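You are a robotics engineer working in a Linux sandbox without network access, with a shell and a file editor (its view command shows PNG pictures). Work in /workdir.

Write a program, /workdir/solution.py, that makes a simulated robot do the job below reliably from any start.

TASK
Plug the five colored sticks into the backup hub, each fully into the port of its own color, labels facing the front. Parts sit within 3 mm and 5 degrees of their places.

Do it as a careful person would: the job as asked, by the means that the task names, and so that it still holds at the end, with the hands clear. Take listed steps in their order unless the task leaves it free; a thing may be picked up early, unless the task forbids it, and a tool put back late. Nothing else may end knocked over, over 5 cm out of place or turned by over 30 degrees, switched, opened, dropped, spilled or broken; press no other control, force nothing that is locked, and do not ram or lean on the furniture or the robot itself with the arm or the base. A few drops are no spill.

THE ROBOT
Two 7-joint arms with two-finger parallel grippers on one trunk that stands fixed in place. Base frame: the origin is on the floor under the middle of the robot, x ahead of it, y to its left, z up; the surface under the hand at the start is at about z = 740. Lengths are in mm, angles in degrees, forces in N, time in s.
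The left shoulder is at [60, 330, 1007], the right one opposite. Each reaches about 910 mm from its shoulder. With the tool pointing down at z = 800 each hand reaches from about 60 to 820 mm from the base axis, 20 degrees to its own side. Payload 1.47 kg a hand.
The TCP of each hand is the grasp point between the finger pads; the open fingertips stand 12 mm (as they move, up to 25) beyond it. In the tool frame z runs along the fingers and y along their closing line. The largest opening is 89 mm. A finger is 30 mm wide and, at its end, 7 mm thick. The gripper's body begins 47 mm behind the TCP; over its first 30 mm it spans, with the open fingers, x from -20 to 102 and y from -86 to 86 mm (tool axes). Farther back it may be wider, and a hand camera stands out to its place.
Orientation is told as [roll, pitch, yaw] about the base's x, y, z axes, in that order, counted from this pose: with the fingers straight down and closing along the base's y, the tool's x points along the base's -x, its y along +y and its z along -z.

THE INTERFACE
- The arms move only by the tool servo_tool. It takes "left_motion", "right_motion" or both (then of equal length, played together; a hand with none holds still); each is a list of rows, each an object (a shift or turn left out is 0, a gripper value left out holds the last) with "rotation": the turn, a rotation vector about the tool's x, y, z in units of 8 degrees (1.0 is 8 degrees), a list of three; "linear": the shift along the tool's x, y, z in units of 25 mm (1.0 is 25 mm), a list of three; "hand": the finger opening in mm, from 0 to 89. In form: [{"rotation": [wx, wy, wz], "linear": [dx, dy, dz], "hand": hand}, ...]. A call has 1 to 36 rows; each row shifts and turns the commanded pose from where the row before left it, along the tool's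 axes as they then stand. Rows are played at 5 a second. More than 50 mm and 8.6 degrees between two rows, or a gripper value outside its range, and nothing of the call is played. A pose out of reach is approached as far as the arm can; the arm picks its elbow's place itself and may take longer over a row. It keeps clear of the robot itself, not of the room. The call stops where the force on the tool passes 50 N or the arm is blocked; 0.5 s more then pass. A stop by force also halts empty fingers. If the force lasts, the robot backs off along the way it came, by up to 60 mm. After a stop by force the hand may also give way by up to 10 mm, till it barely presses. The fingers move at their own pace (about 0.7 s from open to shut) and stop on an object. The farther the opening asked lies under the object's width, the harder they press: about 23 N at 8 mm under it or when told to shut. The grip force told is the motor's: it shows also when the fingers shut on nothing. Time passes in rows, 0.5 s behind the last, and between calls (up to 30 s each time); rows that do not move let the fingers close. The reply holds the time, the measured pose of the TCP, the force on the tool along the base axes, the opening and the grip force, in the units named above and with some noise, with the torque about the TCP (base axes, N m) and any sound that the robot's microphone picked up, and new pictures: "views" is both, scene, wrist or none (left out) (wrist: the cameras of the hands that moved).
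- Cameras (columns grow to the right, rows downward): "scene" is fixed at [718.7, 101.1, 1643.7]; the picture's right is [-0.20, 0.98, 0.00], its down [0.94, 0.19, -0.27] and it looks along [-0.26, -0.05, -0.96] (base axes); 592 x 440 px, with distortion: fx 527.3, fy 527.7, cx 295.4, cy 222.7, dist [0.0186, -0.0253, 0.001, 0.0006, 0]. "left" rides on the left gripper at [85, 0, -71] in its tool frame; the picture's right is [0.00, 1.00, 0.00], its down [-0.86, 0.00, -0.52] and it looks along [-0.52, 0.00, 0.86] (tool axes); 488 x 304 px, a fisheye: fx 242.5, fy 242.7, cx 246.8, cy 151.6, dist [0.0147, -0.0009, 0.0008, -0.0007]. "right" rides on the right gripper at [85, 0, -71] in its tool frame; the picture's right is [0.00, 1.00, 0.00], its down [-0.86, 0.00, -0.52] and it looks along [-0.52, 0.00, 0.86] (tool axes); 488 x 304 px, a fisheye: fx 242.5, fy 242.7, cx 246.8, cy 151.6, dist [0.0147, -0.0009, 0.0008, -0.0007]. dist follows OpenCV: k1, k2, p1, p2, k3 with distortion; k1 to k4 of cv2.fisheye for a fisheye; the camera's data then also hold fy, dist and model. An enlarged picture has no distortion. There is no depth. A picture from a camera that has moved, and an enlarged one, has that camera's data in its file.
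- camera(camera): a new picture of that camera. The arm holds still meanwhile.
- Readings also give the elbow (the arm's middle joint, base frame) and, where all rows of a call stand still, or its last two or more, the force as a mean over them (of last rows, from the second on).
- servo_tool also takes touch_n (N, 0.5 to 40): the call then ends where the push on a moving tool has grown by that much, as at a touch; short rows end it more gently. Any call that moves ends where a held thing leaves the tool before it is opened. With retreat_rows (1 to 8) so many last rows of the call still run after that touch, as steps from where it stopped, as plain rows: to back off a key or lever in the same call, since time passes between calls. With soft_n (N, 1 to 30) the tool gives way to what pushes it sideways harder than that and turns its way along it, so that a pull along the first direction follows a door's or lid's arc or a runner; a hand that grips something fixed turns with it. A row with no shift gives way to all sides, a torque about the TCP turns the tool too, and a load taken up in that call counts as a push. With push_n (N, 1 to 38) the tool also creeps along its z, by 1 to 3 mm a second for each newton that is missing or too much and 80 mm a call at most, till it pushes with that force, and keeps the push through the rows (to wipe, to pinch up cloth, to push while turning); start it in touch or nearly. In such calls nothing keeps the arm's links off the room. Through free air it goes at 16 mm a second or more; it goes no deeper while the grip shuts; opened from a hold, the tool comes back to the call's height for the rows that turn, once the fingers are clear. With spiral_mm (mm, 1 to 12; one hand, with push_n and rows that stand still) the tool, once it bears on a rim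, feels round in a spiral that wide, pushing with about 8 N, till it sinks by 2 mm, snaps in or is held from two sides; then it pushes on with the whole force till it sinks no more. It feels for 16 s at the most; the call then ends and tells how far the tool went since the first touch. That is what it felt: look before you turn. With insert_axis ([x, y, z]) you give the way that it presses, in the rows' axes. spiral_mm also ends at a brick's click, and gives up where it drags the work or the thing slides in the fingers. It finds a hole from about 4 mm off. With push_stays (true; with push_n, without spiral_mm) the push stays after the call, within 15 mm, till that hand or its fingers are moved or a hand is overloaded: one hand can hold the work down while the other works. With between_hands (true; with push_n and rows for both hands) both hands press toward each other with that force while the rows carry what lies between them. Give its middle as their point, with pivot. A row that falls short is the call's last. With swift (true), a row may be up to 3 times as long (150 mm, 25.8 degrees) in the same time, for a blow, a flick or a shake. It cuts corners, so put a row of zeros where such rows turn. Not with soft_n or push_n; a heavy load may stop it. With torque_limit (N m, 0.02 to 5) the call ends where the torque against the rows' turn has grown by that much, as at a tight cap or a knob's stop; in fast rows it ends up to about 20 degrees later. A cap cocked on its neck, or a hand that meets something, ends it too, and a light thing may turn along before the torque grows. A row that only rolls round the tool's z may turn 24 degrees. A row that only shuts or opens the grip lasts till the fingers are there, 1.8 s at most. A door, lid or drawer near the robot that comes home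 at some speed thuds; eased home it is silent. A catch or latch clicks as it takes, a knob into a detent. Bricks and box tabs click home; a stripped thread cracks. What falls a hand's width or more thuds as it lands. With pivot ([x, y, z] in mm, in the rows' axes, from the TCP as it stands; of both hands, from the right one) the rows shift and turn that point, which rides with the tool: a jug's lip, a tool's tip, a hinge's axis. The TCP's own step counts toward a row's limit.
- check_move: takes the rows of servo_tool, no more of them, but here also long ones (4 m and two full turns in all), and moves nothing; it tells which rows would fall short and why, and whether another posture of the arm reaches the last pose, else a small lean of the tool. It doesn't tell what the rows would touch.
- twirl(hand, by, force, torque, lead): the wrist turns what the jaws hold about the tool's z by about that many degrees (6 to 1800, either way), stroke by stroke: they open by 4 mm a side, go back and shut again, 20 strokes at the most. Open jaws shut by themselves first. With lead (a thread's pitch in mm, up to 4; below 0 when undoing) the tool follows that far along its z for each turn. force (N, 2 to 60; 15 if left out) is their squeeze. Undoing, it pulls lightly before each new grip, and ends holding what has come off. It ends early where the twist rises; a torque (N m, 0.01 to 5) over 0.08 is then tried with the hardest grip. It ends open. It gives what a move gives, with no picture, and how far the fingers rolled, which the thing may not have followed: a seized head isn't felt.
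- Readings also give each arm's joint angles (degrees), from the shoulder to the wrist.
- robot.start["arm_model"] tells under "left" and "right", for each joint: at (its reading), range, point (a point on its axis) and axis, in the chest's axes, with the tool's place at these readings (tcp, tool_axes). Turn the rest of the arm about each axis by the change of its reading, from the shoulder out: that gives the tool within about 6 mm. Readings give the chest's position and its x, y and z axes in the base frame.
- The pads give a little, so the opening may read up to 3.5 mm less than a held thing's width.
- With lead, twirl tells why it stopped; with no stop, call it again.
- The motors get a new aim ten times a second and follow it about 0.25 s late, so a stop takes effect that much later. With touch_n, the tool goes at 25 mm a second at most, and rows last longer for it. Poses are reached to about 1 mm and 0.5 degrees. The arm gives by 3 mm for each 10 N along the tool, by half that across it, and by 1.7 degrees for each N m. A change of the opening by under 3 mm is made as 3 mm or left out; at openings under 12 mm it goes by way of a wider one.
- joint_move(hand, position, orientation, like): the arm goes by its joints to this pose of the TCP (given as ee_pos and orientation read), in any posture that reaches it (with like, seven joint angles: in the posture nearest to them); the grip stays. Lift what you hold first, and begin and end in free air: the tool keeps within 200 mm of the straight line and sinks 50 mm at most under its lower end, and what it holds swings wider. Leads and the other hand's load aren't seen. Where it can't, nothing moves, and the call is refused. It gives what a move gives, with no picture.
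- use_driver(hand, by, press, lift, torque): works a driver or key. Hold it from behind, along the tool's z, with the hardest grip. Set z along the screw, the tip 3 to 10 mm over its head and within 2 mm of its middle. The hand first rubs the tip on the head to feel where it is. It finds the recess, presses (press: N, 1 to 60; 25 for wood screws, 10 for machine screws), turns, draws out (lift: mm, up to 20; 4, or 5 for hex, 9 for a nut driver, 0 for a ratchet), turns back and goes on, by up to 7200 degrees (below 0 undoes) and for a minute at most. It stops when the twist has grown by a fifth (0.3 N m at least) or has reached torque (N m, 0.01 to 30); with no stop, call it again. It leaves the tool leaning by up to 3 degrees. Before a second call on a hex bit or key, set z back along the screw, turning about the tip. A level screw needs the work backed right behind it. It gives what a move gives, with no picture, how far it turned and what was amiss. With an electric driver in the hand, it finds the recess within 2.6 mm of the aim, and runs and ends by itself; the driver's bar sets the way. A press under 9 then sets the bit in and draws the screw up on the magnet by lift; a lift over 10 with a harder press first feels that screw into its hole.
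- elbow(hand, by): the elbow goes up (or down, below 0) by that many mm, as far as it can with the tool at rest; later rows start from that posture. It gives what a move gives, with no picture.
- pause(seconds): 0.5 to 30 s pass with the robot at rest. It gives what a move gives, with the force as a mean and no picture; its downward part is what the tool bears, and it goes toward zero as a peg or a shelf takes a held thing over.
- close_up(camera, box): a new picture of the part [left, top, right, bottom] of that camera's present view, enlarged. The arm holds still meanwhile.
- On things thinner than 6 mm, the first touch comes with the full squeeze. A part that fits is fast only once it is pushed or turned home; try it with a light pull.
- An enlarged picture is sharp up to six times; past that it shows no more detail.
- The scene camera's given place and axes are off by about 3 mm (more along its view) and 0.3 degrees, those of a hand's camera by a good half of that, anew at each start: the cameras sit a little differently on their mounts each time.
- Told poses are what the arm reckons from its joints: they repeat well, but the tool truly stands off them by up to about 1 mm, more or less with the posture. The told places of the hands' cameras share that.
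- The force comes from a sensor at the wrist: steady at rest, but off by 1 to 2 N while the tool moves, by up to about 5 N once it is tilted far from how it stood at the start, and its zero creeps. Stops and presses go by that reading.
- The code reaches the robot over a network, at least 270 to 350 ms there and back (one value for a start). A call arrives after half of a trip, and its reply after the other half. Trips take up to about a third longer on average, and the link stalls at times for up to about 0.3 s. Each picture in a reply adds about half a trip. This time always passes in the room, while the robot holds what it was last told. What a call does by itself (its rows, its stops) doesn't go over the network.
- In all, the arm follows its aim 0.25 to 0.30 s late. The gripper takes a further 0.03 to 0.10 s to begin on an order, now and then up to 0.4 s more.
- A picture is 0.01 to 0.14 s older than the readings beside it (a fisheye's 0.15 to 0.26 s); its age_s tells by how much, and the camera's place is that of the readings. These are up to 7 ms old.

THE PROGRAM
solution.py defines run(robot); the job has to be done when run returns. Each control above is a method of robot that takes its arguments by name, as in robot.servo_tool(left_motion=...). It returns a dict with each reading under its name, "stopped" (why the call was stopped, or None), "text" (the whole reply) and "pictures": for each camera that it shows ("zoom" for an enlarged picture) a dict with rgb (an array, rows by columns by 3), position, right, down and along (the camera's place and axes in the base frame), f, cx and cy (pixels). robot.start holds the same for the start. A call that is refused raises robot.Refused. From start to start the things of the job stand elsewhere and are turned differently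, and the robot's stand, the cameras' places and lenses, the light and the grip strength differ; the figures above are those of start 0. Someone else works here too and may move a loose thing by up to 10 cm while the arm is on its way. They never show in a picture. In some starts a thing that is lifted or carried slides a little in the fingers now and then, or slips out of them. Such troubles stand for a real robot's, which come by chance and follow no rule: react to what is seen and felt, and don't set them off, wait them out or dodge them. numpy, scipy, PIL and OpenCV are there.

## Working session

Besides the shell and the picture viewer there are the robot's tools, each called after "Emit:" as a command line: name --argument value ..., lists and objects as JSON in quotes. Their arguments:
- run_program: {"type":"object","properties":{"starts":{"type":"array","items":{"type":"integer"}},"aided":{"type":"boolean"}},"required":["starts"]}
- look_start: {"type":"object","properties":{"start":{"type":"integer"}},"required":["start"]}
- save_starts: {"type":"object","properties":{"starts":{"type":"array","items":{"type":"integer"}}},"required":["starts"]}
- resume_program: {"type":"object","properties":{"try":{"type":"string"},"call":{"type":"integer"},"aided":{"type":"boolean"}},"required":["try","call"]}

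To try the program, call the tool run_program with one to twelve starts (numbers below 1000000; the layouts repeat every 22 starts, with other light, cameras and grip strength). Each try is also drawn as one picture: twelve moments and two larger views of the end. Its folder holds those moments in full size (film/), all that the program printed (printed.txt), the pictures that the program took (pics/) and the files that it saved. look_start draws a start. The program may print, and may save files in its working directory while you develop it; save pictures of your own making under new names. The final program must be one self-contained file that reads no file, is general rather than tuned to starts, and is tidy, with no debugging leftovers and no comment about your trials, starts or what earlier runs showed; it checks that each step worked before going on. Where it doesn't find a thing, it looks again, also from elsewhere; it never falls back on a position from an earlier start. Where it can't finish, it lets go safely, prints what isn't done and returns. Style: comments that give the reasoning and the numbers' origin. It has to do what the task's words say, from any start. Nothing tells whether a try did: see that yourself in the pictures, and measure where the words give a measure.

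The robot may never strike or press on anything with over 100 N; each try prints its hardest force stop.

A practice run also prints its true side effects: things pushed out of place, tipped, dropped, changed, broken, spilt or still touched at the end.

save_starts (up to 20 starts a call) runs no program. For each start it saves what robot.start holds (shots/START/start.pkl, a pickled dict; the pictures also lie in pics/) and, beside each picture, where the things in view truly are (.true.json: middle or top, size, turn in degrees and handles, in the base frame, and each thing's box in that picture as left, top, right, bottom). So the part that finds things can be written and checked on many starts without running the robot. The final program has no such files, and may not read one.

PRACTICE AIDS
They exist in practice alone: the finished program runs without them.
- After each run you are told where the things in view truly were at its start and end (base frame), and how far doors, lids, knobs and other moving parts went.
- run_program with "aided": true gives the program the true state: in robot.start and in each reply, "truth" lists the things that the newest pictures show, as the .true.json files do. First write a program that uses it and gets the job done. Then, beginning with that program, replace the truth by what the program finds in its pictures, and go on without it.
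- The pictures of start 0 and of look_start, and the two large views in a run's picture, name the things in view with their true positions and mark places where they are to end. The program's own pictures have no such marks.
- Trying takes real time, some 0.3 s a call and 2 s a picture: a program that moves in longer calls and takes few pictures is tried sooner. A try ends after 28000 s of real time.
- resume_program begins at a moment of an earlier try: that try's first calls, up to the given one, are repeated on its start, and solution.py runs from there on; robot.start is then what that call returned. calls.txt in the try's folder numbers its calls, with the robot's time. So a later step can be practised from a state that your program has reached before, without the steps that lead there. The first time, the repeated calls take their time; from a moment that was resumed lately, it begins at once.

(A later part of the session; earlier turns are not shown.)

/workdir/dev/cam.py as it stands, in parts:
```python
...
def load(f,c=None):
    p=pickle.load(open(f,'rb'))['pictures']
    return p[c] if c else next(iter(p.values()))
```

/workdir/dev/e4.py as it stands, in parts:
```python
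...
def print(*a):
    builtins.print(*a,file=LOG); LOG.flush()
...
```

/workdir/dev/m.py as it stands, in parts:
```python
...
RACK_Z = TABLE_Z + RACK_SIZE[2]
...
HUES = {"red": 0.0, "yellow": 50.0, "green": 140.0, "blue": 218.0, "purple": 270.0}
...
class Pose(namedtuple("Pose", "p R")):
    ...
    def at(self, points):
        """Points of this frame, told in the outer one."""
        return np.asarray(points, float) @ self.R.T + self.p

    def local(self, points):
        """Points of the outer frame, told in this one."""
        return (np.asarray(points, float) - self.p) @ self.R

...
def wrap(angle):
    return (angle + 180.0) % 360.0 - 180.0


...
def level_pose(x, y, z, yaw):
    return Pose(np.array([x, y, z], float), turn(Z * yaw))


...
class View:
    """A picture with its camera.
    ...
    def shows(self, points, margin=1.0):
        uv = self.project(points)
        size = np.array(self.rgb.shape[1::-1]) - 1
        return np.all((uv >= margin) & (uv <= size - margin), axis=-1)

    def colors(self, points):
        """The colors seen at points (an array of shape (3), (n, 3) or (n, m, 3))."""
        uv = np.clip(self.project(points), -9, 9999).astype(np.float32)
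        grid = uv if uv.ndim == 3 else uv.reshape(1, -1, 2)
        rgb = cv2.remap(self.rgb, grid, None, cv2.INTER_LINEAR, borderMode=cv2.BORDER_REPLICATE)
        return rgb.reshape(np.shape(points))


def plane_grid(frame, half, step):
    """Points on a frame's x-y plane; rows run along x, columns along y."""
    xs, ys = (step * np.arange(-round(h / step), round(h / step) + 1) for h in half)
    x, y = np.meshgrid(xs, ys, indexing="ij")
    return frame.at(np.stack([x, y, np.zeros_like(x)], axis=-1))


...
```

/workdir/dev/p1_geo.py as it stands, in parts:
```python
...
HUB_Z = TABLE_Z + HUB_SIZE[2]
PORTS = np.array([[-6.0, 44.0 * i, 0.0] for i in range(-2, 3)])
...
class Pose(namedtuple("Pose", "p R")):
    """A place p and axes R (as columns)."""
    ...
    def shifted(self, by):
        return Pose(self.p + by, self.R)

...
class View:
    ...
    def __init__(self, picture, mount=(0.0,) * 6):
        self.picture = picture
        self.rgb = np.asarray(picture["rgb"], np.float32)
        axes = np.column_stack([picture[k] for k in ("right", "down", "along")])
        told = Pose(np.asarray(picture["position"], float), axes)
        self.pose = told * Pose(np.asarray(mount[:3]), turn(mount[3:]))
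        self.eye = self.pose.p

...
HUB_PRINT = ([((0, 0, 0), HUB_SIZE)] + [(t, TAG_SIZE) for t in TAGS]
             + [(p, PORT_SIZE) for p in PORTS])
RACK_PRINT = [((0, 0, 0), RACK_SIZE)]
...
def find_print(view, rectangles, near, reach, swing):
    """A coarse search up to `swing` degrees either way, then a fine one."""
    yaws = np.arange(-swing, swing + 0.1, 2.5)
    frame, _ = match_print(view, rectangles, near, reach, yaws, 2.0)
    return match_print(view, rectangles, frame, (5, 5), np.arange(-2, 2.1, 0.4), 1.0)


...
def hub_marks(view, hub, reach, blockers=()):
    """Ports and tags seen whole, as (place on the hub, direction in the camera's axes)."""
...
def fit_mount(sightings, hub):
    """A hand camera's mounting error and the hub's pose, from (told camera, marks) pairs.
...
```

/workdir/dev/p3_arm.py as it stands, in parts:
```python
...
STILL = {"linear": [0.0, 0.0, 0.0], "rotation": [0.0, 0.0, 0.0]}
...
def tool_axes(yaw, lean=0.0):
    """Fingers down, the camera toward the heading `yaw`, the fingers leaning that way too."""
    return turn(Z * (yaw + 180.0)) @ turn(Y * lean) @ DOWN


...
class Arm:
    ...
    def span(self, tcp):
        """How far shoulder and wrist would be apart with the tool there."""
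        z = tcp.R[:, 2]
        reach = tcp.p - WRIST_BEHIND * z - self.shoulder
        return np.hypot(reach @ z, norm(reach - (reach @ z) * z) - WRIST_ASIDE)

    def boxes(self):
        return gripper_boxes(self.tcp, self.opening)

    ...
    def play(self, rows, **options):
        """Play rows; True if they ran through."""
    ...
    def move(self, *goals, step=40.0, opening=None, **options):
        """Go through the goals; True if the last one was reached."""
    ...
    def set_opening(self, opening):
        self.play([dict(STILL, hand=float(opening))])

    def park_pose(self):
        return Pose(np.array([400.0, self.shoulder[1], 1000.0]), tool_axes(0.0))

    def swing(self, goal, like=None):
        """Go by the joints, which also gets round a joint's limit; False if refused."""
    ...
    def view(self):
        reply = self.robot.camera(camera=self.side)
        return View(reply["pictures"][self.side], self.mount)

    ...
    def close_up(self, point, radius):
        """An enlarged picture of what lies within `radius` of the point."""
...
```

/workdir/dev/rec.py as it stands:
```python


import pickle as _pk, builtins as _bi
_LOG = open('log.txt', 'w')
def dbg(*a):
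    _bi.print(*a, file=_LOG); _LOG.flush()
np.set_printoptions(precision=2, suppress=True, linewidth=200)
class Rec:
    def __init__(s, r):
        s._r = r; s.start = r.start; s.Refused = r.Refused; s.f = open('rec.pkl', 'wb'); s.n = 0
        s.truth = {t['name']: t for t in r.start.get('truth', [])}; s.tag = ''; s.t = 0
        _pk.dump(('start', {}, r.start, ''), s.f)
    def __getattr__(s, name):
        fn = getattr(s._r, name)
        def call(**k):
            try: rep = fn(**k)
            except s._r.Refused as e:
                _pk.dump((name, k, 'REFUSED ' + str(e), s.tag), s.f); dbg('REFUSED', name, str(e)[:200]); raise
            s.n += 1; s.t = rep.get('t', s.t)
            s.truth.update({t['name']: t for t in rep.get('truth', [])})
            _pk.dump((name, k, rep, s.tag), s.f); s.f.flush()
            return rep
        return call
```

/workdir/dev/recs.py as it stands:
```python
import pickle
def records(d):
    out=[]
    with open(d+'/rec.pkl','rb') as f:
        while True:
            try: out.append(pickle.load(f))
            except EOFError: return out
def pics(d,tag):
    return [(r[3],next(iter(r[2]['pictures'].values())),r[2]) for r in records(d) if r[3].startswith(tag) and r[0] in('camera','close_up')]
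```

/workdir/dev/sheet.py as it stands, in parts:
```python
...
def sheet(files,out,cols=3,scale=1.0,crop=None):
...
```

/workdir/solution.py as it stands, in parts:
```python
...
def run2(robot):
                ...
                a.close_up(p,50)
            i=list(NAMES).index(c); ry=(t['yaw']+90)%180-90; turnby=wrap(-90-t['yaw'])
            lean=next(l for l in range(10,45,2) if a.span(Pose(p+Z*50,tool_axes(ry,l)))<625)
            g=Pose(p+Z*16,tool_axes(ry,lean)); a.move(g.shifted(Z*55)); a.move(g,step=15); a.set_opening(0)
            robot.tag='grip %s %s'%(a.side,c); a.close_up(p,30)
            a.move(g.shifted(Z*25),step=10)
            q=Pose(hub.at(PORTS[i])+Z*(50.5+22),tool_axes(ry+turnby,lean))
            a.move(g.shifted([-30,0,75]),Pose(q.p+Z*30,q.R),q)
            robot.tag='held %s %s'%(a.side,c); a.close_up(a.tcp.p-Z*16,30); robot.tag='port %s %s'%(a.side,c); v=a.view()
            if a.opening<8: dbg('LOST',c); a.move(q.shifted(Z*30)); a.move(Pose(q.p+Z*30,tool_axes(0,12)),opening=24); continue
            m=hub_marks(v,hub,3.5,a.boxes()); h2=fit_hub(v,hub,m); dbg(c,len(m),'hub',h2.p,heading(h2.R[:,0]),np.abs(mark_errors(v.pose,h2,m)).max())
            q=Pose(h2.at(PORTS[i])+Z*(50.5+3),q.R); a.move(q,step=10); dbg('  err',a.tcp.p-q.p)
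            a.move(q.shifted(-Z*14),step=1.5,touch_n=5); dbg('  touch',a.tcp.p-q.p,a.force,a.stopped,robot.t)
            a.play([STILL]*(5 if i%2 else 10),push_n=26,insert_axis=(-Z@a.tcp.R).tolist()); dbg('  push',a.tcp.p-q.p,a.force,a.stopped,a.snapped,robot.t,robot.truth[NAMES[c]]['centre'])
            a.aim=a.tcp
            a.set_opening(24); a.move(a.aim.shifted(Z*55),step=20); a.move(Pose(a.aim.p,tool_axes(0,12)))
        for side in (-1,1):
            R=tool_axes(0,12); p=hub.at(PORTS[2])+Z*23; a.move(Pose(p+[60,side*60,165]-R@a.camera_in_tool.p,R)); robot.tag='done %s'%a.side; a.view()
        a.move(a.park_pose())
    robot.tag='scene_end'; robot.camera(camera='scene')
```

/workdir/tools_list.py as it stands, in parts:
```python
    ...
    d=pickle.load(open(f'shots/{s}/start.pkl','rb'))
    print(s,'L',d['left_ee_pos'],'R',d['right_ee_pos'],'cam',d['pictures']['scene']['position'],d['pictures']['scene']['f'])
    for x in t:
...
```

View /tmp/a.png

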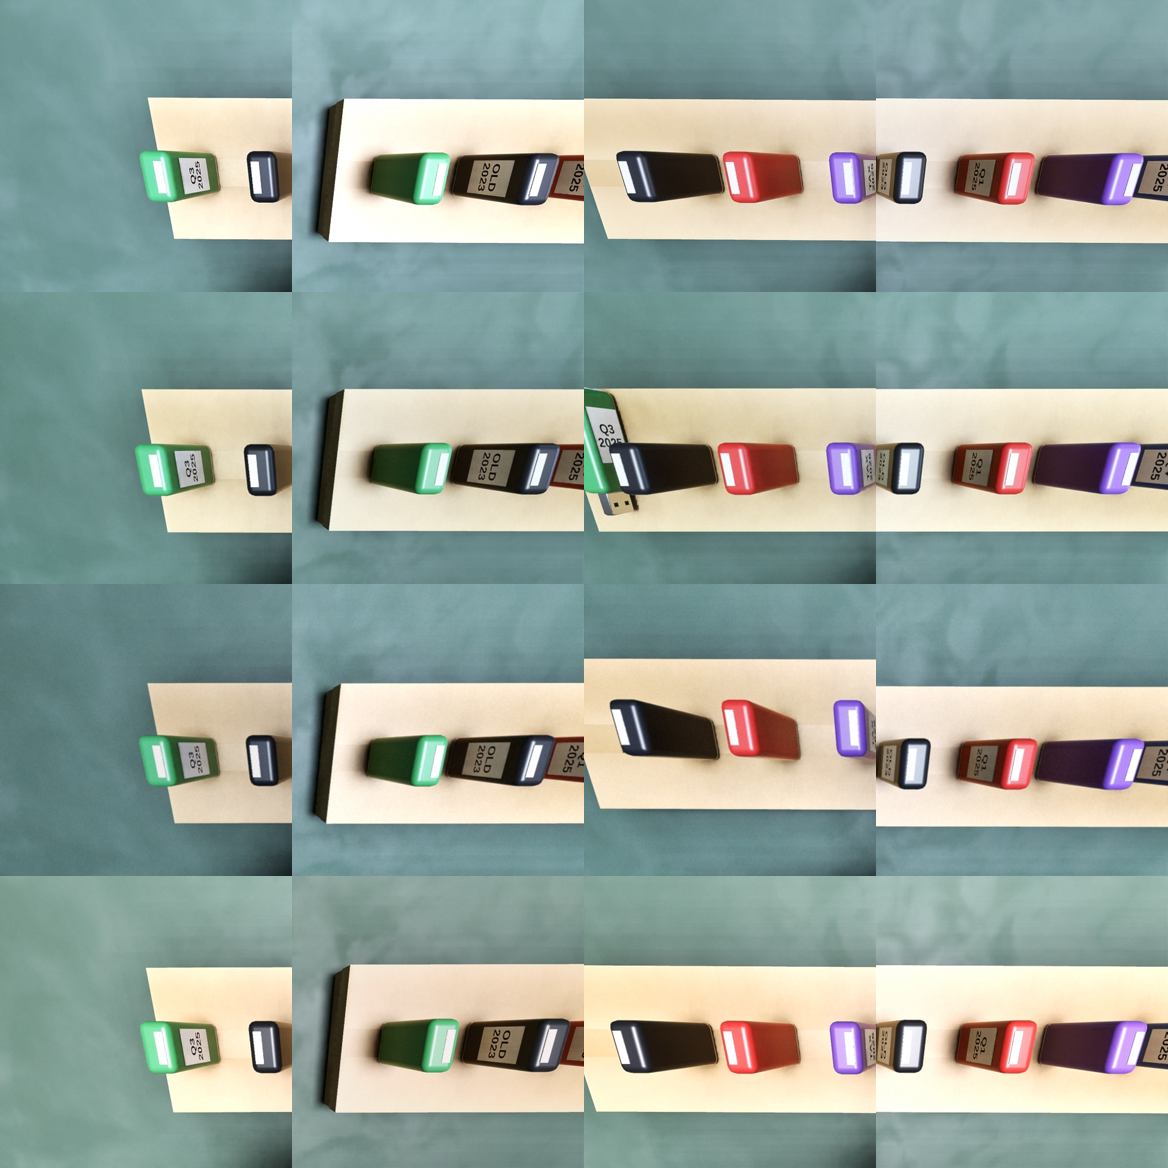

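```bash
cd /workdir/dev; cat > t1.py <<'E'
from m import *; from recs import *; from sheet import sheet
ims=[]
for s,cs in ((0,('green','purple')),(8,('red','blue')),(29,('green','red')),(5,('yellow','red'))):
    for c in cs:
        for t in ('grip','held'):
            ims+= [p[1]['rgb'] for p in pics('../runs/010_start%d'%s,t) if p[0].endswith(c)][:1]
sheet(ims,'/tmp/a.png',4,0.6)
ims=[]
for s,cs in ((0,('green','purple')),(8,('red','blue')),(29,('green','red'))):
    for c in cs: ims+= [p[1]['rgb'] for p in pics('../runs/010_start%d'%s,'port') if p[0].endswith(c)][:1]
sheet(ims,'/tmp/b.png',2,1.2)
E
python t1.py
```

```text
(no output)
```

View /tmp/a.png

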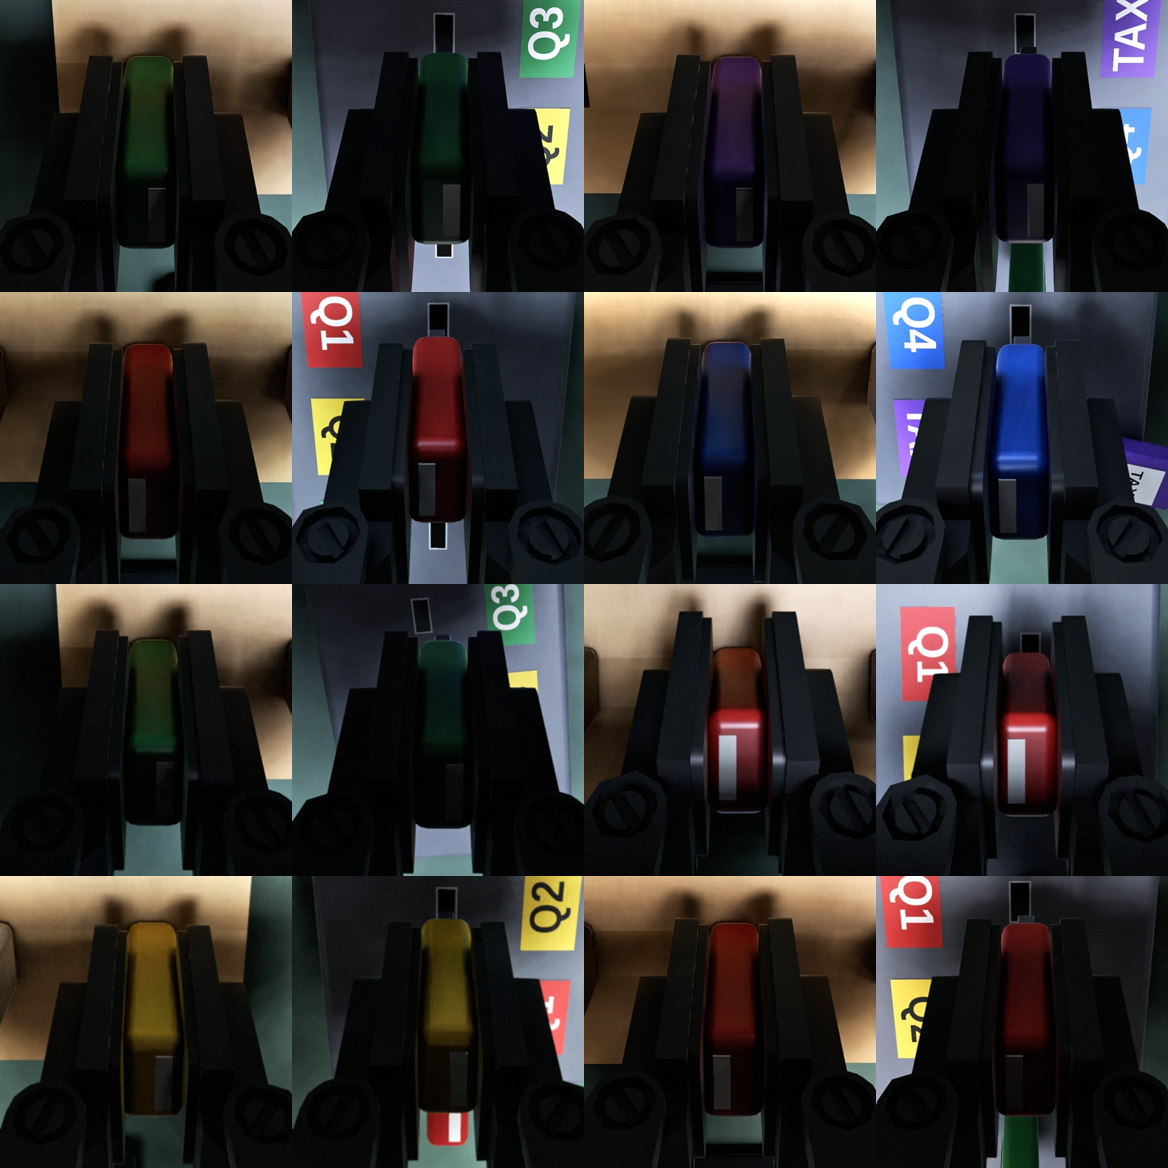

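View /tmp/b.png

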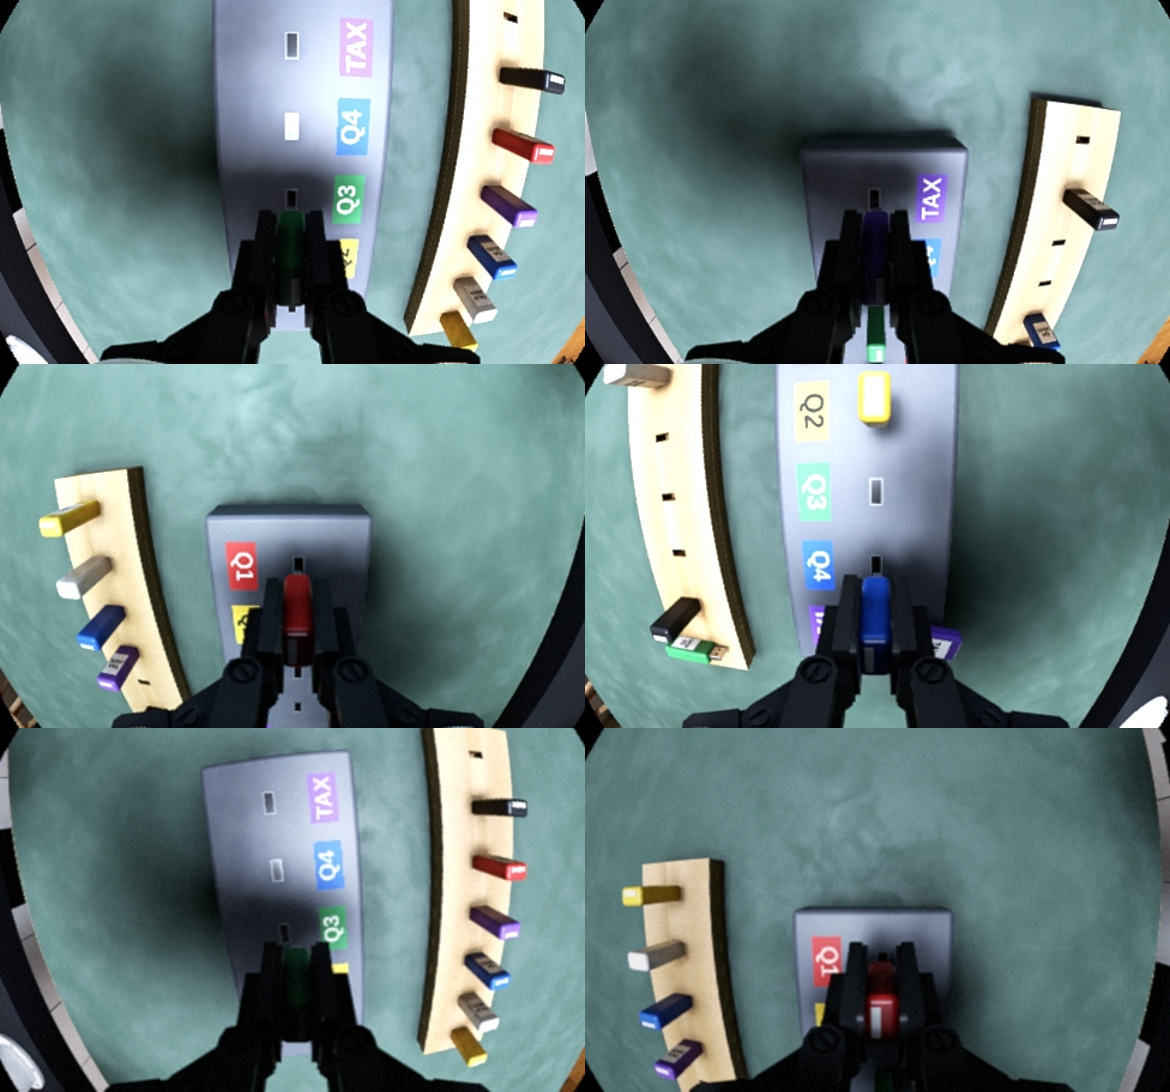

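```bash
cd /workdir/dev; cat > t1.py <<'E'
import pickle,numpy as np
from recs import *; from sheet import sheet
s=pickle.load(open('../shots/0/start.pkl','rb'))
for side in ('left','right'):
    m=s['arm_model'][side]
    print(side, {k:v for k,v in m.items() if k!='joints'})
    for j in m.get('joints',[]): print('  ',j)
R=records('../runs/010_start8')
T={}
for r in R:
    if isinstance(r[2],dict): T.update({t['name']:t for t in r[2].get('truth',[])})
print(T['third quarter stick']); print(T['tax key stick'])
ims=[pickle.load(open('../shots/%d/start.pkl'%k,'rb'))['pictures']['scene']['rgb'] for k in range(0,40,2)]
sheet(ims,'/tmp/a.png',5,0.42)
E
python t1.py; grep -l check_move *.py
```

```text
left {'at': [60.57, -28.83, -32.66, 117.09, -15.1, 87.88, -148.16], 'range': [[-175.0, 175.0], [-116.0, 118.0], [-175.0, 175.0], [-3.0, 181.0], [-175.0, 175.0], [-95.0, 178.0], [-175.0, 175.0]], 'point': [[60.0, 330.0, 0.0], [60.0, 330.0, 0.0], [-9.4, 453.1, 256.7], [34.3, 433.3, 278.0], [338.1, 268.4, 339.9], [338.1, 268.4, 339.9], [402.6, 228.4, 242.9]], 'axis': [[0.0, 0.0, -1.0], [0.871, 0.4913, 0.0], [0.237, -0.42, -0.876], [0.5009, 0.8254, -0.2603], [-0.849, 0.5271, 0.0375], [0.5274, 0.8496, 0.0], [0.0005, -0.0003, 1.0]], 'slides': [False, False, False, False, False, False, False], 'tcp': [402.5, 228.4, 93.1], 'tool_axes': [[-1.0, -0.0001, 0.0005], [-0.0001, 1.0, 0.0003], [-0.0005, 0.0003, -1.0]]}
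right {'at': [30.35, -5.39, -0.58, 114.92, -0.07, 70.49, -150.19], 'range': [[-175.0, 175.0], [-116.0, 118.0], [-175.0, 175.0], [-3.0, 181.0], [-175.0, 175.0], [-95.0, 178.0], [-175.0, 175.0]], 'point': [[60.0, -330.0, 0.0], [60.0, -330.0, 0.0], [36.3, -343.9, 291.7], [81.6, -317.9, 296.6], [384.3, -144.8, 255.2], [384.3, -144.8, 255.2], [450.2, -107.0, 158.1]], 'axis': [[0.0, 0.0, 1.0], [-0.5053, 0.8629, 0.0], [-0.081, -0.0474, 0.9956], [-0.4966, 0.868, 0.001], [0.8179, 0.4683, -0.3343], [-0.4969, 0.8678, -0.0002], [-0.0003, -0.0004, -1.0]], 'slides': [False, False, False, False, False, False, False], 'tcp': [450.2, -107.1, 8.4], 'tool_axes': [[-1.0, 0.0002, 0.0003], [0.0002, 1.0, -0.0004], [-0.0003, -0.0004, -1.0]]}
{'name': 'third quarter stick', 'centre': [685.0, 76.0, 774.0], 'size': [20.0, 12.0, 57.0], 'yaw': 1.0, 'tilt': 90, 'foot_top_z': [764.0, 784.0]}
{'name': 'tax key stick', 'centre': [508.0, 43.0, 782.0], 'size': [20.0, 12.0, 57.0], 'yaw': -104.0, 'tilt': 90, 'foot_top_z': [776.0, 788.0]}
e1.py
```

View /tmp/a.png

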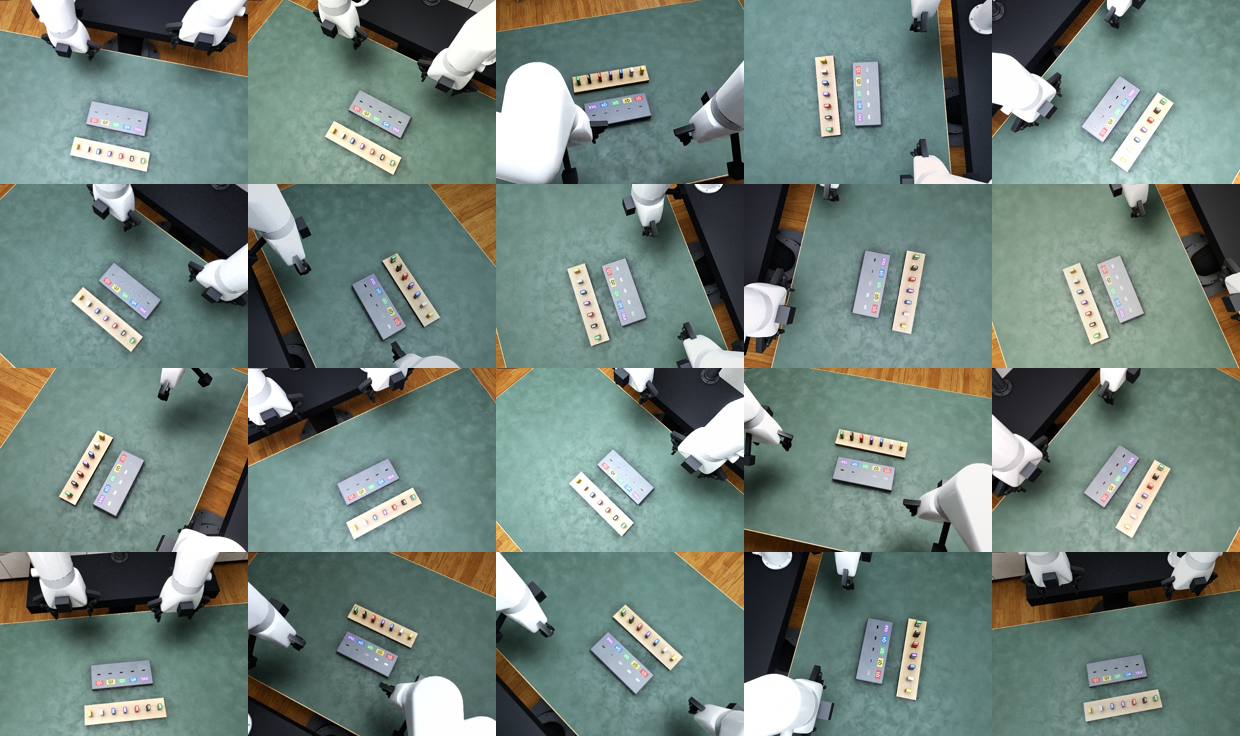

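```bash
cd /workdir/dev; cat > t2.py <<'E'
from m import *; from recs import *; import glob,pickle,json
import matplotlib
E
python t2.py 2>&1 | tail -1
cat > t2.py <<'E'
from m import *; from recs import *; import glob,pickle,json
np.set_printoptions(precision=2,suppress=True,linewidth=200)
NAMES=dict(red='first quarter stick',yellow='second quarter stick',green='third quarter stick',blue='fourth quarter stick',purple='tax key stick')
def hsv(c): return cv2.cvtColor((np.asarray(c,np.float32)/255).reshape(1,-1,3),cv2.COLOR_RGB2HSV)[0]
def st(name,c,ref):
    h=hsv(c); q=lambda v:np.percentile(v,[5,50,95])
    print('  %-14s H'%name,(q(wrap(h[:,0]-ref))+ref).round(0),'S',q(h[:,1]),'V',q(h[:,2]))
rng=np.random.default_rng(0)
for s in (0,8,29,5):
    d='../runs/010_start%d'%s; R=records(d); T={t['name']:t for t in R[0][2]['truth']}
    print(s)
    for c in NAMES:
        P=[p for p in pics(d,'rack') if p[0].endswith(c)]
        if not P: continue
        t=T[NAMES[c]]; S=level_pose(*(np.array(t['centre'])+[0,0,6]),t['yaw'])
        top=[];back=[]
        for p in P:
            v=View(p[1])
            if S.local(v.eye)[1]<0:
                back.append(v.colors(S.at(rng.uniform([-5,-6,-12],[5,-6,14],(300,3)))))
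                top.append(v.colors(S.at(rng.uniform([-6,-4,22.5],[6,-3,22.5],(300,3)))))
        st(c+' back',np.vstack(back),HUES[c]); st(c+' top',np.vstack(top),HUES[c])
    tab=[];rack=[]
    r=T['stick rack']; K=level_pose(*r['centre'][:2],RACK_Z,r['yaw']-90)
    for p in pics(d,'rack'):
        v=View(p[1]); q=K.at(rng.uniform([60,-150,-24],[90,150,-24],(600,3))); q=np.vstack([q,K.at(rng.uniform([-90,-150,-24],[-60,150,-24],(600,3)))]); q=q[v.shows(q)]
        if len(q): tab.append(v.colors(q))
        q=K.at(rng.uniform([18,-140,0],[30,140,0],(600,3))); q=q[v.shows(q)]; rack.append(v.colors(q))
    st('table',np.vstack(tab),150); st('rack',np.vstack(rack),40)
E
python t2.py
```

```text
ModuleNotFoundError: No module named 'matplotlib'
0
  red back       H [ 7. 10. 11.] S [0.72 0.76 0.78] V [0.46 0.49 0.54]
  red top        H [-1. -0.  0.] S [0.58 0.63 0.71] V [0.81 0.87 0.92]
  yellow back    H [33. 34. 37.] S [0.7  0.73 0.75] V [0.49 0.53 0.56]
  yellow top     H [38. 39. 41.] S [0.75 0.77 0.81] V [0.49 0.51 0.55]
  green back     H [ 95. 104. 117.] S [0.49 0.51 0.55] V [0.22 0.24 0.25]
  green top      H [161. 162. 164.] S [0.24 0.25 0.27] V [0.99 1.   1.  ]
  blue back      H [232. 237. 244.] S [0.32 0.4  0.5 ] V [0.35 0.39 0.42]
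  blue top       H [212. 214. 216.] S [0.61 0.63 0.64] V [0.97 1.   1.  ]
  purple back    H [315. 328. 334.] S [0.35 0.37 0.38] V [0.31 0.33 0.35]
  purple top     H [264. 265. 266.] S [0.23 0.23 0.25] V [1. 1. 1.]
  table          H [182. 188. 194.] S [0.21 0.23 0.27] V [0.53 0.67 0.79]
  rack           H [29. 39. 64.] S [0.   0.12 0.23] V [0.9 1.  1. ]
8
  red back       H [ 7. 10. 11.] S [0.74 0.77 0.79] V [0.44 0.47 0.5 ]
  red top        H [-4. -2. -1.] S [0.4  0.57 0.58] V [0.89 0.9  0.92]
  yellow back    H [36. 38. 40.] S [0.73 0.74 0.75] V [0.56 0.61 0.63]
  yellow top     H [60. 60. 60.] S [0.16 0.4  0.53] V [0.99 1.   1.  ]
  green back     H [ 94. 101. 112.] S [0.54 0.58 0.66] V [0.17 0.2  0.21]
  green top      H [142. 143. 145.] S [0.57 0.62 0.64] V [0.6  0.65 0.71]
  blue back      H [232. 237. 247.] S [0.27 0.37 0.51] V [0.35 0.41 0.5 ]
  blue top       H [208. 214. 220.] S [0.59 0.69 0.75] V [0.97 1.   1.  ]
  purple back    H [320. 330. 338.] S [0.34 0.37 0.39] V [0.26 0.29 0.3 ]
  purple top     H [259. 259. 260.] S [0.48 0.55 0.59] V [0.85 0.89 0.92]
  table          H [174. 179. 183.] S [0.2  0.23 0.27] V [0.49 0.65 0.8 ]
  rack           H [ 0. 44. 69.] S [0.   0.12 0.24] V [0.87 0.98 1.  ]
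29
  red back       H [ 9. 11. 14.] S [0.7  0.73 0.76] V [0.44 0.48 0.49]
  red top        H [-4. -2. -1.] S [0.52 0.66 0.72] V [0.86 0.89 0.92]
  green back     H [ 91.  99. 109.] S [0.52 0.57 0.64] V [0.17 0.2  0.21]
  green top      H [143. 144. 145.] S [0.59 0.63 0.65] V [0.56 0.63 0.71]
  table          H [179. 183. 188.] S [0.22 0.24 0.27] V [0.44 0.6  0.66]
  rack           H [29. 35. 38.] S [0.11 0.2  0.26] V [0.82 0.94 0.99]
5
  red back       H [ 8. 10. 12.] S [0.76 0.78 0.81] V [0.54 0.57 0.61]
  red top        H [0. 1. 1.] S [0.54 0.55 0.65] V [0.99 1.   1.  ]
  yellow back    H [34. 36. 37.] S [0.75 0.76 0.78] V [0.52 0.55 0.58]
  yellow top     H [52. 54. 56.] S [0.6  0.65 0.69] V [0.94 0.98 1.  ]
  green back     H [ 85.  93. 106.] S [0.55 0.57 0.61] V [0.19 0.21 0.22]
  green top      H [144. 145. 147.] S [0.19 0.19 0.41] V [0.79 0.88 0.88]
  blue back      H [238. 258. 315.] S [0.1  0.18 0.3 ] V [0.29 0.32 0.35]
  blue top       H [211. 214. 216.] S [0.6  0.7  0.75] V [0.95 0.98 1.  ]
  purple back    H [335. 346. 350.] S [0.39 0.4  0.42] V [0.31 0.32 0.34]
  purple top     H [268. 269. 269.] S [0.27 0.28 0.32] V [0.96 0.97 0.98]Traceback (most recent call last):
  File "/workdir/dev/t2.py", line 24, in <module>
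    r=T['stick rack']; K=level_pose(*r['centre'][:2],RACK_Z,r['yaw']-90)
      ~^^^^^^^^^^^^^^
KeyError: 'stick rack'
```

```bash
cd /workdir/dev; cat > e6.py <<'E'
NAMES=dict(red='first quarter stick',yellow='second quarter stick',green='third quarter stick',blue='fourth quarter stick',purple='tax key stick')
def run(robot):
    try: run2(robot)
    except Exception:
        import traceback; dbg(traceback.format_exc()); print('EXC')
def lookouts(a,target):
    out=[]
    for o,s in ((0,-30),(30,0),(0,30),(-28,0)):
        for k,up in product((1,0.7),(12,20,27)):
            eye=np.array([*(target[:2]-(975-target[2])*np.tan(np.radians([o*k,s*k]))),975.])
            R=tool_axes(0,o*k+up); t=Pose(eye-R@a.camera_in_tool.p,R)
            if a.span(t)<628: out.append(t); break
    return out
def run2(robot):
    robot=Rec(robot)
    rng=np.random.default_rng(int(abs(robot.start['left_ee_pos'][0]*10+robot.start['pictures']['scene']['position'][0]*100)))
    arms=[Arm(robot,s) for s in ('left','right')]
    for a in arms: a.swing(a.park_pose(),[0,-26,0,136,0,70,0])
    robot.tag='scene'
    v=View(robot.camera(camera='scene')['pictures']['scene'])
    hub,_=find_print(v,HUB_PRINT,level_pose(600,0,HUB_Z,0),(200,250),10)
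    rack,_=find_print(v,RACK_PRINT,level_pose(700,0,RACK_Z,0),(200,250),10)
    for a,cols in zip(arms,(('green','red','purple'),('yellow','blue'))):
        sight=[]
        for yaw in (-90,0,90):
            a.move(Pose(hub.at([8,0,110]),tool_axes(yaw))); robot.tag='cal %s'%a.side
            a.play([STILL]); v=a.view()
            h2,sc=find_print(v,HUB_PRINT,hub,(20,20),5)
            m=hub_marks(v,h2,3.5,a.boxes()); sight.append((v.pose,m))
        a.mount,hub,e=fit_mount(sight,hub); dbg('mount',a.mount,'hub',hub.p,e)
        _pk.dump(('mount',dict(side=a.side,mount=a.mount,hub=(hub.p,hub.R),rack=(rack.p,rack.R)),{},''),robot.f)
        a.move(Pose(hub.at([8,0,110]),tool_axes(0,12)),opening=22)
        if a.side=='left':
            for t in lookouts(a,rack.p+Z*25): a.move(t); robot.tag='first left'; a.view()
        for c in cols:
            t=robot.truth[NAMES[c]]; p=np.array(t['centre'])+[0,0,6]
            if t['tilt']>5: continue
            i=list(NAMES).index(c); ry=(t['yaw']+90)%180-90; turnby=wrap(-90-t['yaw'])
            lean=next(l for l in range(10,45,2) if a.span(Pose(p+Z*50,tool_axes(ry,l)))<625)
            g=Pose(p+Z*16,tool_axes(ry,lean)); pre=g.shifted(-g.R[:,2]*70)
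            for side in (-1,1):
                a.move(pre.shifted(pre.R[:,1]*side*65)); robot.tag='pre %s %s'%(a.side,c); a.close_up(p,45)
            a.move(pre); a.move(g,step=15,touch_n=10); a.set_opening(0)
            q=Pose(hub.at(PORTS[i])+Z*(50.5+33),tool_axes(ry+turnby,lean))
            up=g.shifted(Z*57); a.move(up,step=15)
            robot.tag='held %s %s'%(a.side,c); a.close_up(a.tcp.p-Z*16,30)
            rows=a.rows(up,[q],20); k=rng.integers(0,len(rows)); rows=rows[:k+4]; rows[k]['hand']=22.
            a.play(rows); a.aim=a.tcp; a.move(Pose(a.aim.p+Z*30,tool_axes(0,15)))
            for t in lookouts(a,np.array([(hub.p[0]+rack.p[0])/2,a.tcp.p[1],770])): a.move(t); robot.tag='wide %s %s'%(a.side,c); a.view()
            t=robot.truth[NAMES[c]]; p=np.array(t['centre']); dbg(c,t)
            for t in lookouts(a,p): a.move(t); robot.tag='near %s %s'%(a.side,c); a.close_up(p+rng.normal(0,4,3),55)
        a.move(a.park_pose())
    robot.tag='scene_end'; robot.camera(camera='scene')
E
cd ..; cat dev/p1_geo.py dev/p3_arm.py dev/rec.py dev/e6.py > solution.py
```

```text
(no output)
```

Emit:
run_program --starts '[0,2,3,4,5,7,9,29]' --aided true

```text
start 0: the program ran to its end; ended at 263 s after 167 calls; force stops 0; side effects: none; picture: runs/011_start0/film.png
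truly, at the start (base frame, mm): first quarter stick middle [730.0, 92.0, 781.0], turned 0.0 degrees; second quarter stick middle [730.0, -76.0, 781.0], turned 180.0 degrees; third quarter stick middle [730.0, 176.0, 781.0], turned 180.0 degrees; fourth quarter stick middle [730.0, 8.0, 781.0], turned 0.0 degrees; tax key stick middle [730.0, 50.0, 781.0], turned 180.0 degrees; backup hub middle [590.0, 50.0, 758.0], turned 90.0 degrees; old white stick middle [730.0, -34.0, 781.0], turned 0.0 degrees; stick rack middle [730.0, 50.0, 752.0], turned 90.0 degrees; old black stick middle [730.0, 134.0, 781.0], turned 0.0 degrees
truly, at the end (base frame, mm): first quarter stick middle [574.0, -28.0, 782.0], turned -80.0 degrees; second quarter stick middle [604.0, -5.0, 782.0], turned -122.0 degrees; third quarter stick middle [672.0, 135.0, 746.0], turned -139.0 degrees; fourth quarter stick middle [700.0, 24.0, 792.0], turned -20.0 degrees; tax key stick middle [669.0, 101.0, 746.0], turned -144.0 degrees; backup hub middle [590.0, 50.0, 758.0], turned 90.0 degrees; old black stick middle [730.0, 134.0, 781.0], turned 0.0 degrees

start 2: the program ran to its end; ended at 265 s after 167 calls; force stops 0; side effects: none; picture: runs/011_start2/film.png
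truly, at the start (base frame, mm): first quarter stick middle [687.0, 96.0, 781.0], turned 1.0 degrees; second quarter stick middle [689.0, -72.0, 781.0], turned -179.0 degrees; third quarter stick middle [686.0, 180.0, 781.0], turned -179.0 degrees; fourth quarter stick middle [688.0, 12.0, 781.0], turned 1.0 degrees; tax key stick middle [687.0, 54.0, 781.0], turned -179.0 degrees; backup hub middle [540.0, 50.0, 758.0], turned 90.0 degrees; old black stick middle [686.0, 138.0, 781.0], turned 1.0 degrees; old white stick middle [688.0, -30.0, 781.0], turned 1.0 degrees; stick rack middle [687.0, 54.0, 752.0], turned 91.0 degrees
truly, at the end (base frame, mm): first quarter stick middle [823.0, 129.0, 750.0], turned 173.0 degrees; second quarter stick middle [524.0, 3.0, 782.0], turned -87.0 degrees; third quarter stick middle [621.0, 182.0, 746.0], turned -49.0 degrees; fourth quarter stick middle [621.0, -16.0, 746.0], turned -119.0 degrees; tax key stick middle [613.0, 92.0, 746.0], turned -24.0 degrees; backup hub middle [540.0, 50.0, 758.0], turned 90.0 degrees; old black stick middle [686.0, 138.0, 781.0], turned 1.0 degrees

start 3: the program ran to its end; ended at 275 s after 165 calls; force stops 0; side effects: none; picture: runs/011_start3/film.png
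truly, at the start (base frame, mm): first quarter stick middle [737.0, 96.0, 781.0], turned -3.0 degrees; second quarter stick middle [727.0, -72.0, 781.0], turned 177.0 degrees; third quarter stick middle [741.0, 180.0, 781.0], turned 177.0 degrees; fourth quarter stick middle [732.0, 12.0, 781.0], turned -3.0 degrees; tax key stick middle [734.0, 54.0, 781.0], turned 177.0 degrees; backup hub middle [590.0, 50.0, 758.0], turned 90.0 degrees; old white stick middle [730.0, -30.0, 781.0], turned -3.0 degrees; old black stick middle [739.0, 138.0, 781.0], turned -3.0 degrees; stick rack middle [734.0, 54.0, 752.0], turned 87.0 degrees
truly, at the end (base frame, mm): first quarter stick middle [604.0, -16.0, 782.0], turned -61.0 degrees; second quarter stick middle [661.0, -6.0, 746.0], turned 12.0 degrees; third quarter stick middle [620.0, 119.0, 786.0], turned -32.0 degrees; fourth quarter stick middle [565.0, 84.0, 782.0], turned -78.0 degrees; tax key stick middle [686.0, 66.0, 746.0], turned -5.0 degrees; backup hub middle [590.0, 50.0, 758.0], turned 90.0 degrees; old black stick middle [739.0, 138.0, 781.0], turned -3.0 degrees

start 4: the program ran to its end; ended at 265 s after 165 calls; force stops 0; side effects: none; picture: runs/011_start4/film.png
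truly, at the start (base frame, mm): first quarter stick middle [731.0, 90.0, 781.0], turned -1.0 degrees; second quarter stick middle [728.0, -78.0, 781.0], turned 179.0 degrees; third quarter stick middle [732.0, 174.0, 781.0], turned 179.0 degrees; fourth quarter stick middle [730.0, 6.0, 781.0], turned -1.0 degrees; tax key stick middle [730.0, 48.0, 781.0], turned 179.0 degrees; backup hub middle [590.0, 50.0, 758.0], turned 90.0 degrees; old black stick middle [732.0, 132.0, 781.0], turned -1.0 degrees
truly, at the end (base frame, mm): first quarter stick middle [712.0, 70.0, 770.0], turned -7.0 degrees; second quarter stick middle [659.0, -4.0, 746.0], turned 161.0 degrees; third quarter stick middle [603.0, 103.0, 782.0], turned -121.0 degrees; fourth quarter stick middle [582.0, 50.0, 782.0], turned -52.0 degrees; tax key stick middle [679.0, 96.0, 746.0], turned -178.0 degrees; backup hub middle [590.0, 50.0, 758.0], turned 90.0 degrees; old black stick middle [732.0, 132.0, 781.0], turned -1.0 degrees

start 5: the program ran to its end; ended at 251 s after 165 calls; force stops 0; side effects: hub stick q4 is still touched; picture: runs/011_start5/film.png
truly, at the start (base frame, mm): first quarter stick middle [730.0, 142.0, 781.0], turned 0.0 degrees; second quarter stick middle [730.0, -26.0, 781.0], turned 180.0 degrees; third quarter stick middle [730.0, 226.0, 781.0], turned 180.0 degrees; fourth quarter stick middle [730.0, 58.0, 781.0], turned 0.0 degrees; tax key stick middle [730.0, 100.0, 781.0], turned 180.0 degrees; backup hub middle [590.0, 100.0, 758.0], turned 90.0 degrees; old white stick middle [730.0, 16.0, 781.0], turned 0.0 degrees; old black stick middle [730.0, 184.0, 781.0], turned 0.0 degrees
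truly, at the end (base frame, mm): first quarter stick middle [651.0, 71.0, 768.0], turned -74.0 degrees; second quarter stick middle [667.0, 88.0, 750.0], turned 79.0 degrees; third quarter stick middle [710.0, 244.0, 770.0], turned -177.0 degrees; fourth quarter stick middle [395.0, -332.0, 981.0], turned 0.0 degrees; tax key stick middle [564.0, 182.0, 782.0], turned -96.0 degrees; backup hub middle [590.0, 100.0, 758.0], turned 90.0 degrees; old black stick middle [730.0, 184.0, 781.0], turned 0.0 degrees

start 7: the program ran to its end; ended at 247 s after 157 calls; force stops 0; side effects: none; picture: runs/011_start7/film.png
truly, at the start (base frame, mm): first quarter stick middle [741.0, -63.0, 781.0], turned 0.0 degrees; second quarter stick middle [741.0, -231.0, 781.0], turned 180.0 degrees; third quarter stick middle [741.0, 21.0, 781.0], turned 180.0 degrees; fourth quarter stick middle [741.0, -147.0, 781.0], turned 0.0 degrees; tax key stick middle [741.0, -105.0, 781.0], turned 180.0 degrees; backup hub middle [590.0, -100.0, 758.0], turned 90.0 degrees
truly, at the end (base frame, mm): first quarter stick middle [664.0, -89.0, 750.0], turned -142.0 degrees; second quarter stick middle [679.0, -144.0, 746.0], turned 150.0 degrees; third quarter stick middle [672.0, -21.0, 746.0], turned 78.0 degrees; fourth quarter stick middle [584.0, -83.0, 782.0], turned -71.0 degrees; tax key stick middle [669.0, -87.0, 770.0], turned -165.0 degrees; backup hub middle [590.0, -100.0, 758.0], turned 90.0 degrees; old white stick middle [741.0, -191.0, 781.0], turned 0.0 degrees

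start 9: the program ran to its end; ended at 254 s after 151 calls; force stops 0; side effects: none; picture: runs/011_start9/film.png
truly, at the start (base frame, mm): first quarter stick middle [730.0, -58.0, 781.0], turned 0.0 degrees; second quarter stick middle [730.0, -226.0, 781.0], turned 180.0 degrees; third quarter stick middle [730.0, 26.0, 781.0], turned 180.0 degrees; fourth quarter stick middle [730.0, -142.0, 781.0], turned 0.0 degrees; tax key stick middle [730.0, -100.0, 781.0], turned 180.0 degrees; backup hub middle [590.0, -100.0, 758.0], turned 90.0 degrees; old white stick middle [730.0, -184.0, 781.0], turned 0.0 degrees
truly, at the end (base frame, mm): first quarter stick middle [681.0, -162.0, 750.0], turned -172.0 degrees; second quarter stick middle [651.0, -282.0, 746.0], turned -140.0 degrees; third quarter stick middle [724.0, 5.0, 784.0], turned 176.0 degrees; fourth quarter stick middle [866.0, -142.0, 746.0], turned 85.0 degrees; tax key stick middle [527.0, 127.0, 750.0], turned 9.0 degrees; backup hub middle [590.0, -100.0, 758.0], turned 90.0 degrees; old white stick middle [730.0, -186.0, 781.0], turned 0.0 degrees

start 29: the program ran to its end; ended at 201 s after 122 calls; force stops 0; side effects: none; picture: runs/011_start29/film.png
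truly, at the start (base frame, mm): first quarter stick middle [741.0, -63.0, 781.0], turned 0.0 degrees; second quarter stick middle [741.0, -231.0, 781.0], turned 180.0 degrees; third quarter stick middle [741.0, 21.0, 781.0], turned 180.0 degrees; fourth quarter stick middle [741.0, -147.0, 781.0], turned 0.0 degrees; tax key stick middle [741.0, -105.0, 781.0], turned 180.0 degrees; backup hub middle [590.0, -100.0, 758.0], turned 90.0 degrees; old white stick middle [741.0, -189.0, 781.0], turned 0.0 degrees; stick rack middle [741.0, -105.0, 752.0], turned 90.0 degrees; old black stick middle [741.0, -21.0, 781.0], turned 0.0 degrees
truly, at the end (base frame, mm): first quarter stick middle [680.0, -160.0, 746.0], turned -152.0 degrees; second quarter stick middle [579.0, -156.0, 782.0], turned -84.0 degrees; third quarter stick middle [712.0, 1.0, 792.0], turned -165.0 degrees; fourth quarter stick middle [741.0, -150.0, 782.0], turned 0.0 degrees; tax key stick middle [743.0, -123.0, 783.0], turned -180.0 degrees; backup hub middle [590.0, -100.0, 758.0], turned 90.0 degrees; old white stick middle [741.0, -189.0, 781.0], turned 0.0 degrees
```

```bash
cd /workdir/dev; cat > t3.py <<'E'
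from m import *; from recs import *; from sheet import sheet
import sys
ims=[]
for s in (0,2,3,4,5,7,9,29):
    v=View(pics('../runs/011_start%d'%s,'scene_end')[0][1])
    R=records('../runs/011_start%d'%s); m=[r for r in R if r[0]=='mount'][0][1]
    g=plane_grid(level_pose(m['hub'][0][0]+110,m['hub'][0][1],765,0),(200,200),1.3)
    ims.append(v.colors(g).astype(np.uint8))
sheet(ims,'/tmp/a.png',4,1)
E
python t3.py; grep -c . ../runs/011_start*/log.txt; cat ../runs/011_start9/log.txt ../runs/011_start29/log.txt | cut -c1-200
```

```text
../runs/011_start0/log.txt:7
../runs/011_start2/log.txt:7
../runs/011_start29/log.txt:6
../runs/011_start3/log.txt:7
../runs/011_start4/log.txt:7
../runs/011_start5/log.txt:7
../runs/011_start7/log.txt:7
../runs/011_start9/log.txt:7
mount [-0.79  0.5   1.44 -0.27  0.06  0.06] hub [590.51 -99.63 776.  ] 0.1674061338474928
green {'name': 'third quarter stick', 'centre': [724.0, 8.0, 784.0], 'size': [20.0, 12.0, 57.0], 'yaw': 176.0, 'tilt': 46, 'foot_top_z': [757.0, 810.0]}
red {'name': 'first quarter stick', 'centre': [678.0, -164.0, 750.0], 'size': [20.0, 12.0, 57.0], 'yaw': -110.0, 'tilt': 90, 'foot_top_z': [740.0, 760.0]}
purple {'name': 'tax key stick', 'centre': [527.0, 127.0, 750.0], 'size': [20.0, 12.0, 57.0], 'yaw': 9.0, 'tilt': 90, 'foot_top_z': [740.0, 760.0]}
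mount [ 0.6   0.57 -2.53 -0.01  0.08  0.03] hub [ 589.98 -100.64  776.  ] 0.14503444949832556
yellow {'name': 'second quarter stick', 'centre': [651.0, -282.0, 746.0], 'size': [20.0, 12.0, 57.0], 'yaw': -140.0, 'tilt': 90, 'foot_top_z': [740.0, 752.0]}
blue {'name': 'fourth quarter stick', 'centre': [866.0, -142.0, 746.0], 'size': [20.0, 12.0, 57.0], 'yaw': 85.0, 'tilt': 90, 'foot_top_z': [740.0, 752.0]}
mount [-0.23 -1.71  3.55 -0.18  0.03  0.02] hub [590.63 -99.71 776.  ] 0.06486917000492554
green {'name': 'third quarter stick', 'centre': [712.0, 2.0, 793.0], 'size': [20.0, 12.0, 57.0], 'yaw': -165.0, 'tilt': 2, 'foot_top_z': [764.0, 821.0]}
red {'name': 'first quarter stick', 'centre': [680.0, -160.0, 746.0], 'size': [20.0, 12.0, 57.0], 'yaw': -152.0, 'tilt': 90, 'foot_top_z': [740.0, 752.0]}
purple {'name': 'tax key stick', 'centre': [743.0, -123.0, 783.0], 'size': [20.0, 12.0, 57.0], 'yaw': -180.0, 'tilt': 44, 'foot_top_z': [758.0, 808.0]}
mount [-0.58 -0.42  1.3  -0.04  0.    0.01] hub [ 591.07 -100.77  776.  ] 0.12475798669501614
yellow {'name': 'second quarter stick', 'centre': [579.0, -156.0, 782.0], 'size': [20.0, 12.0, 57.0], 'yaw': -84.0, 'tilt': 90, 'foot_top_z': [776.0, 788.0]}
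```

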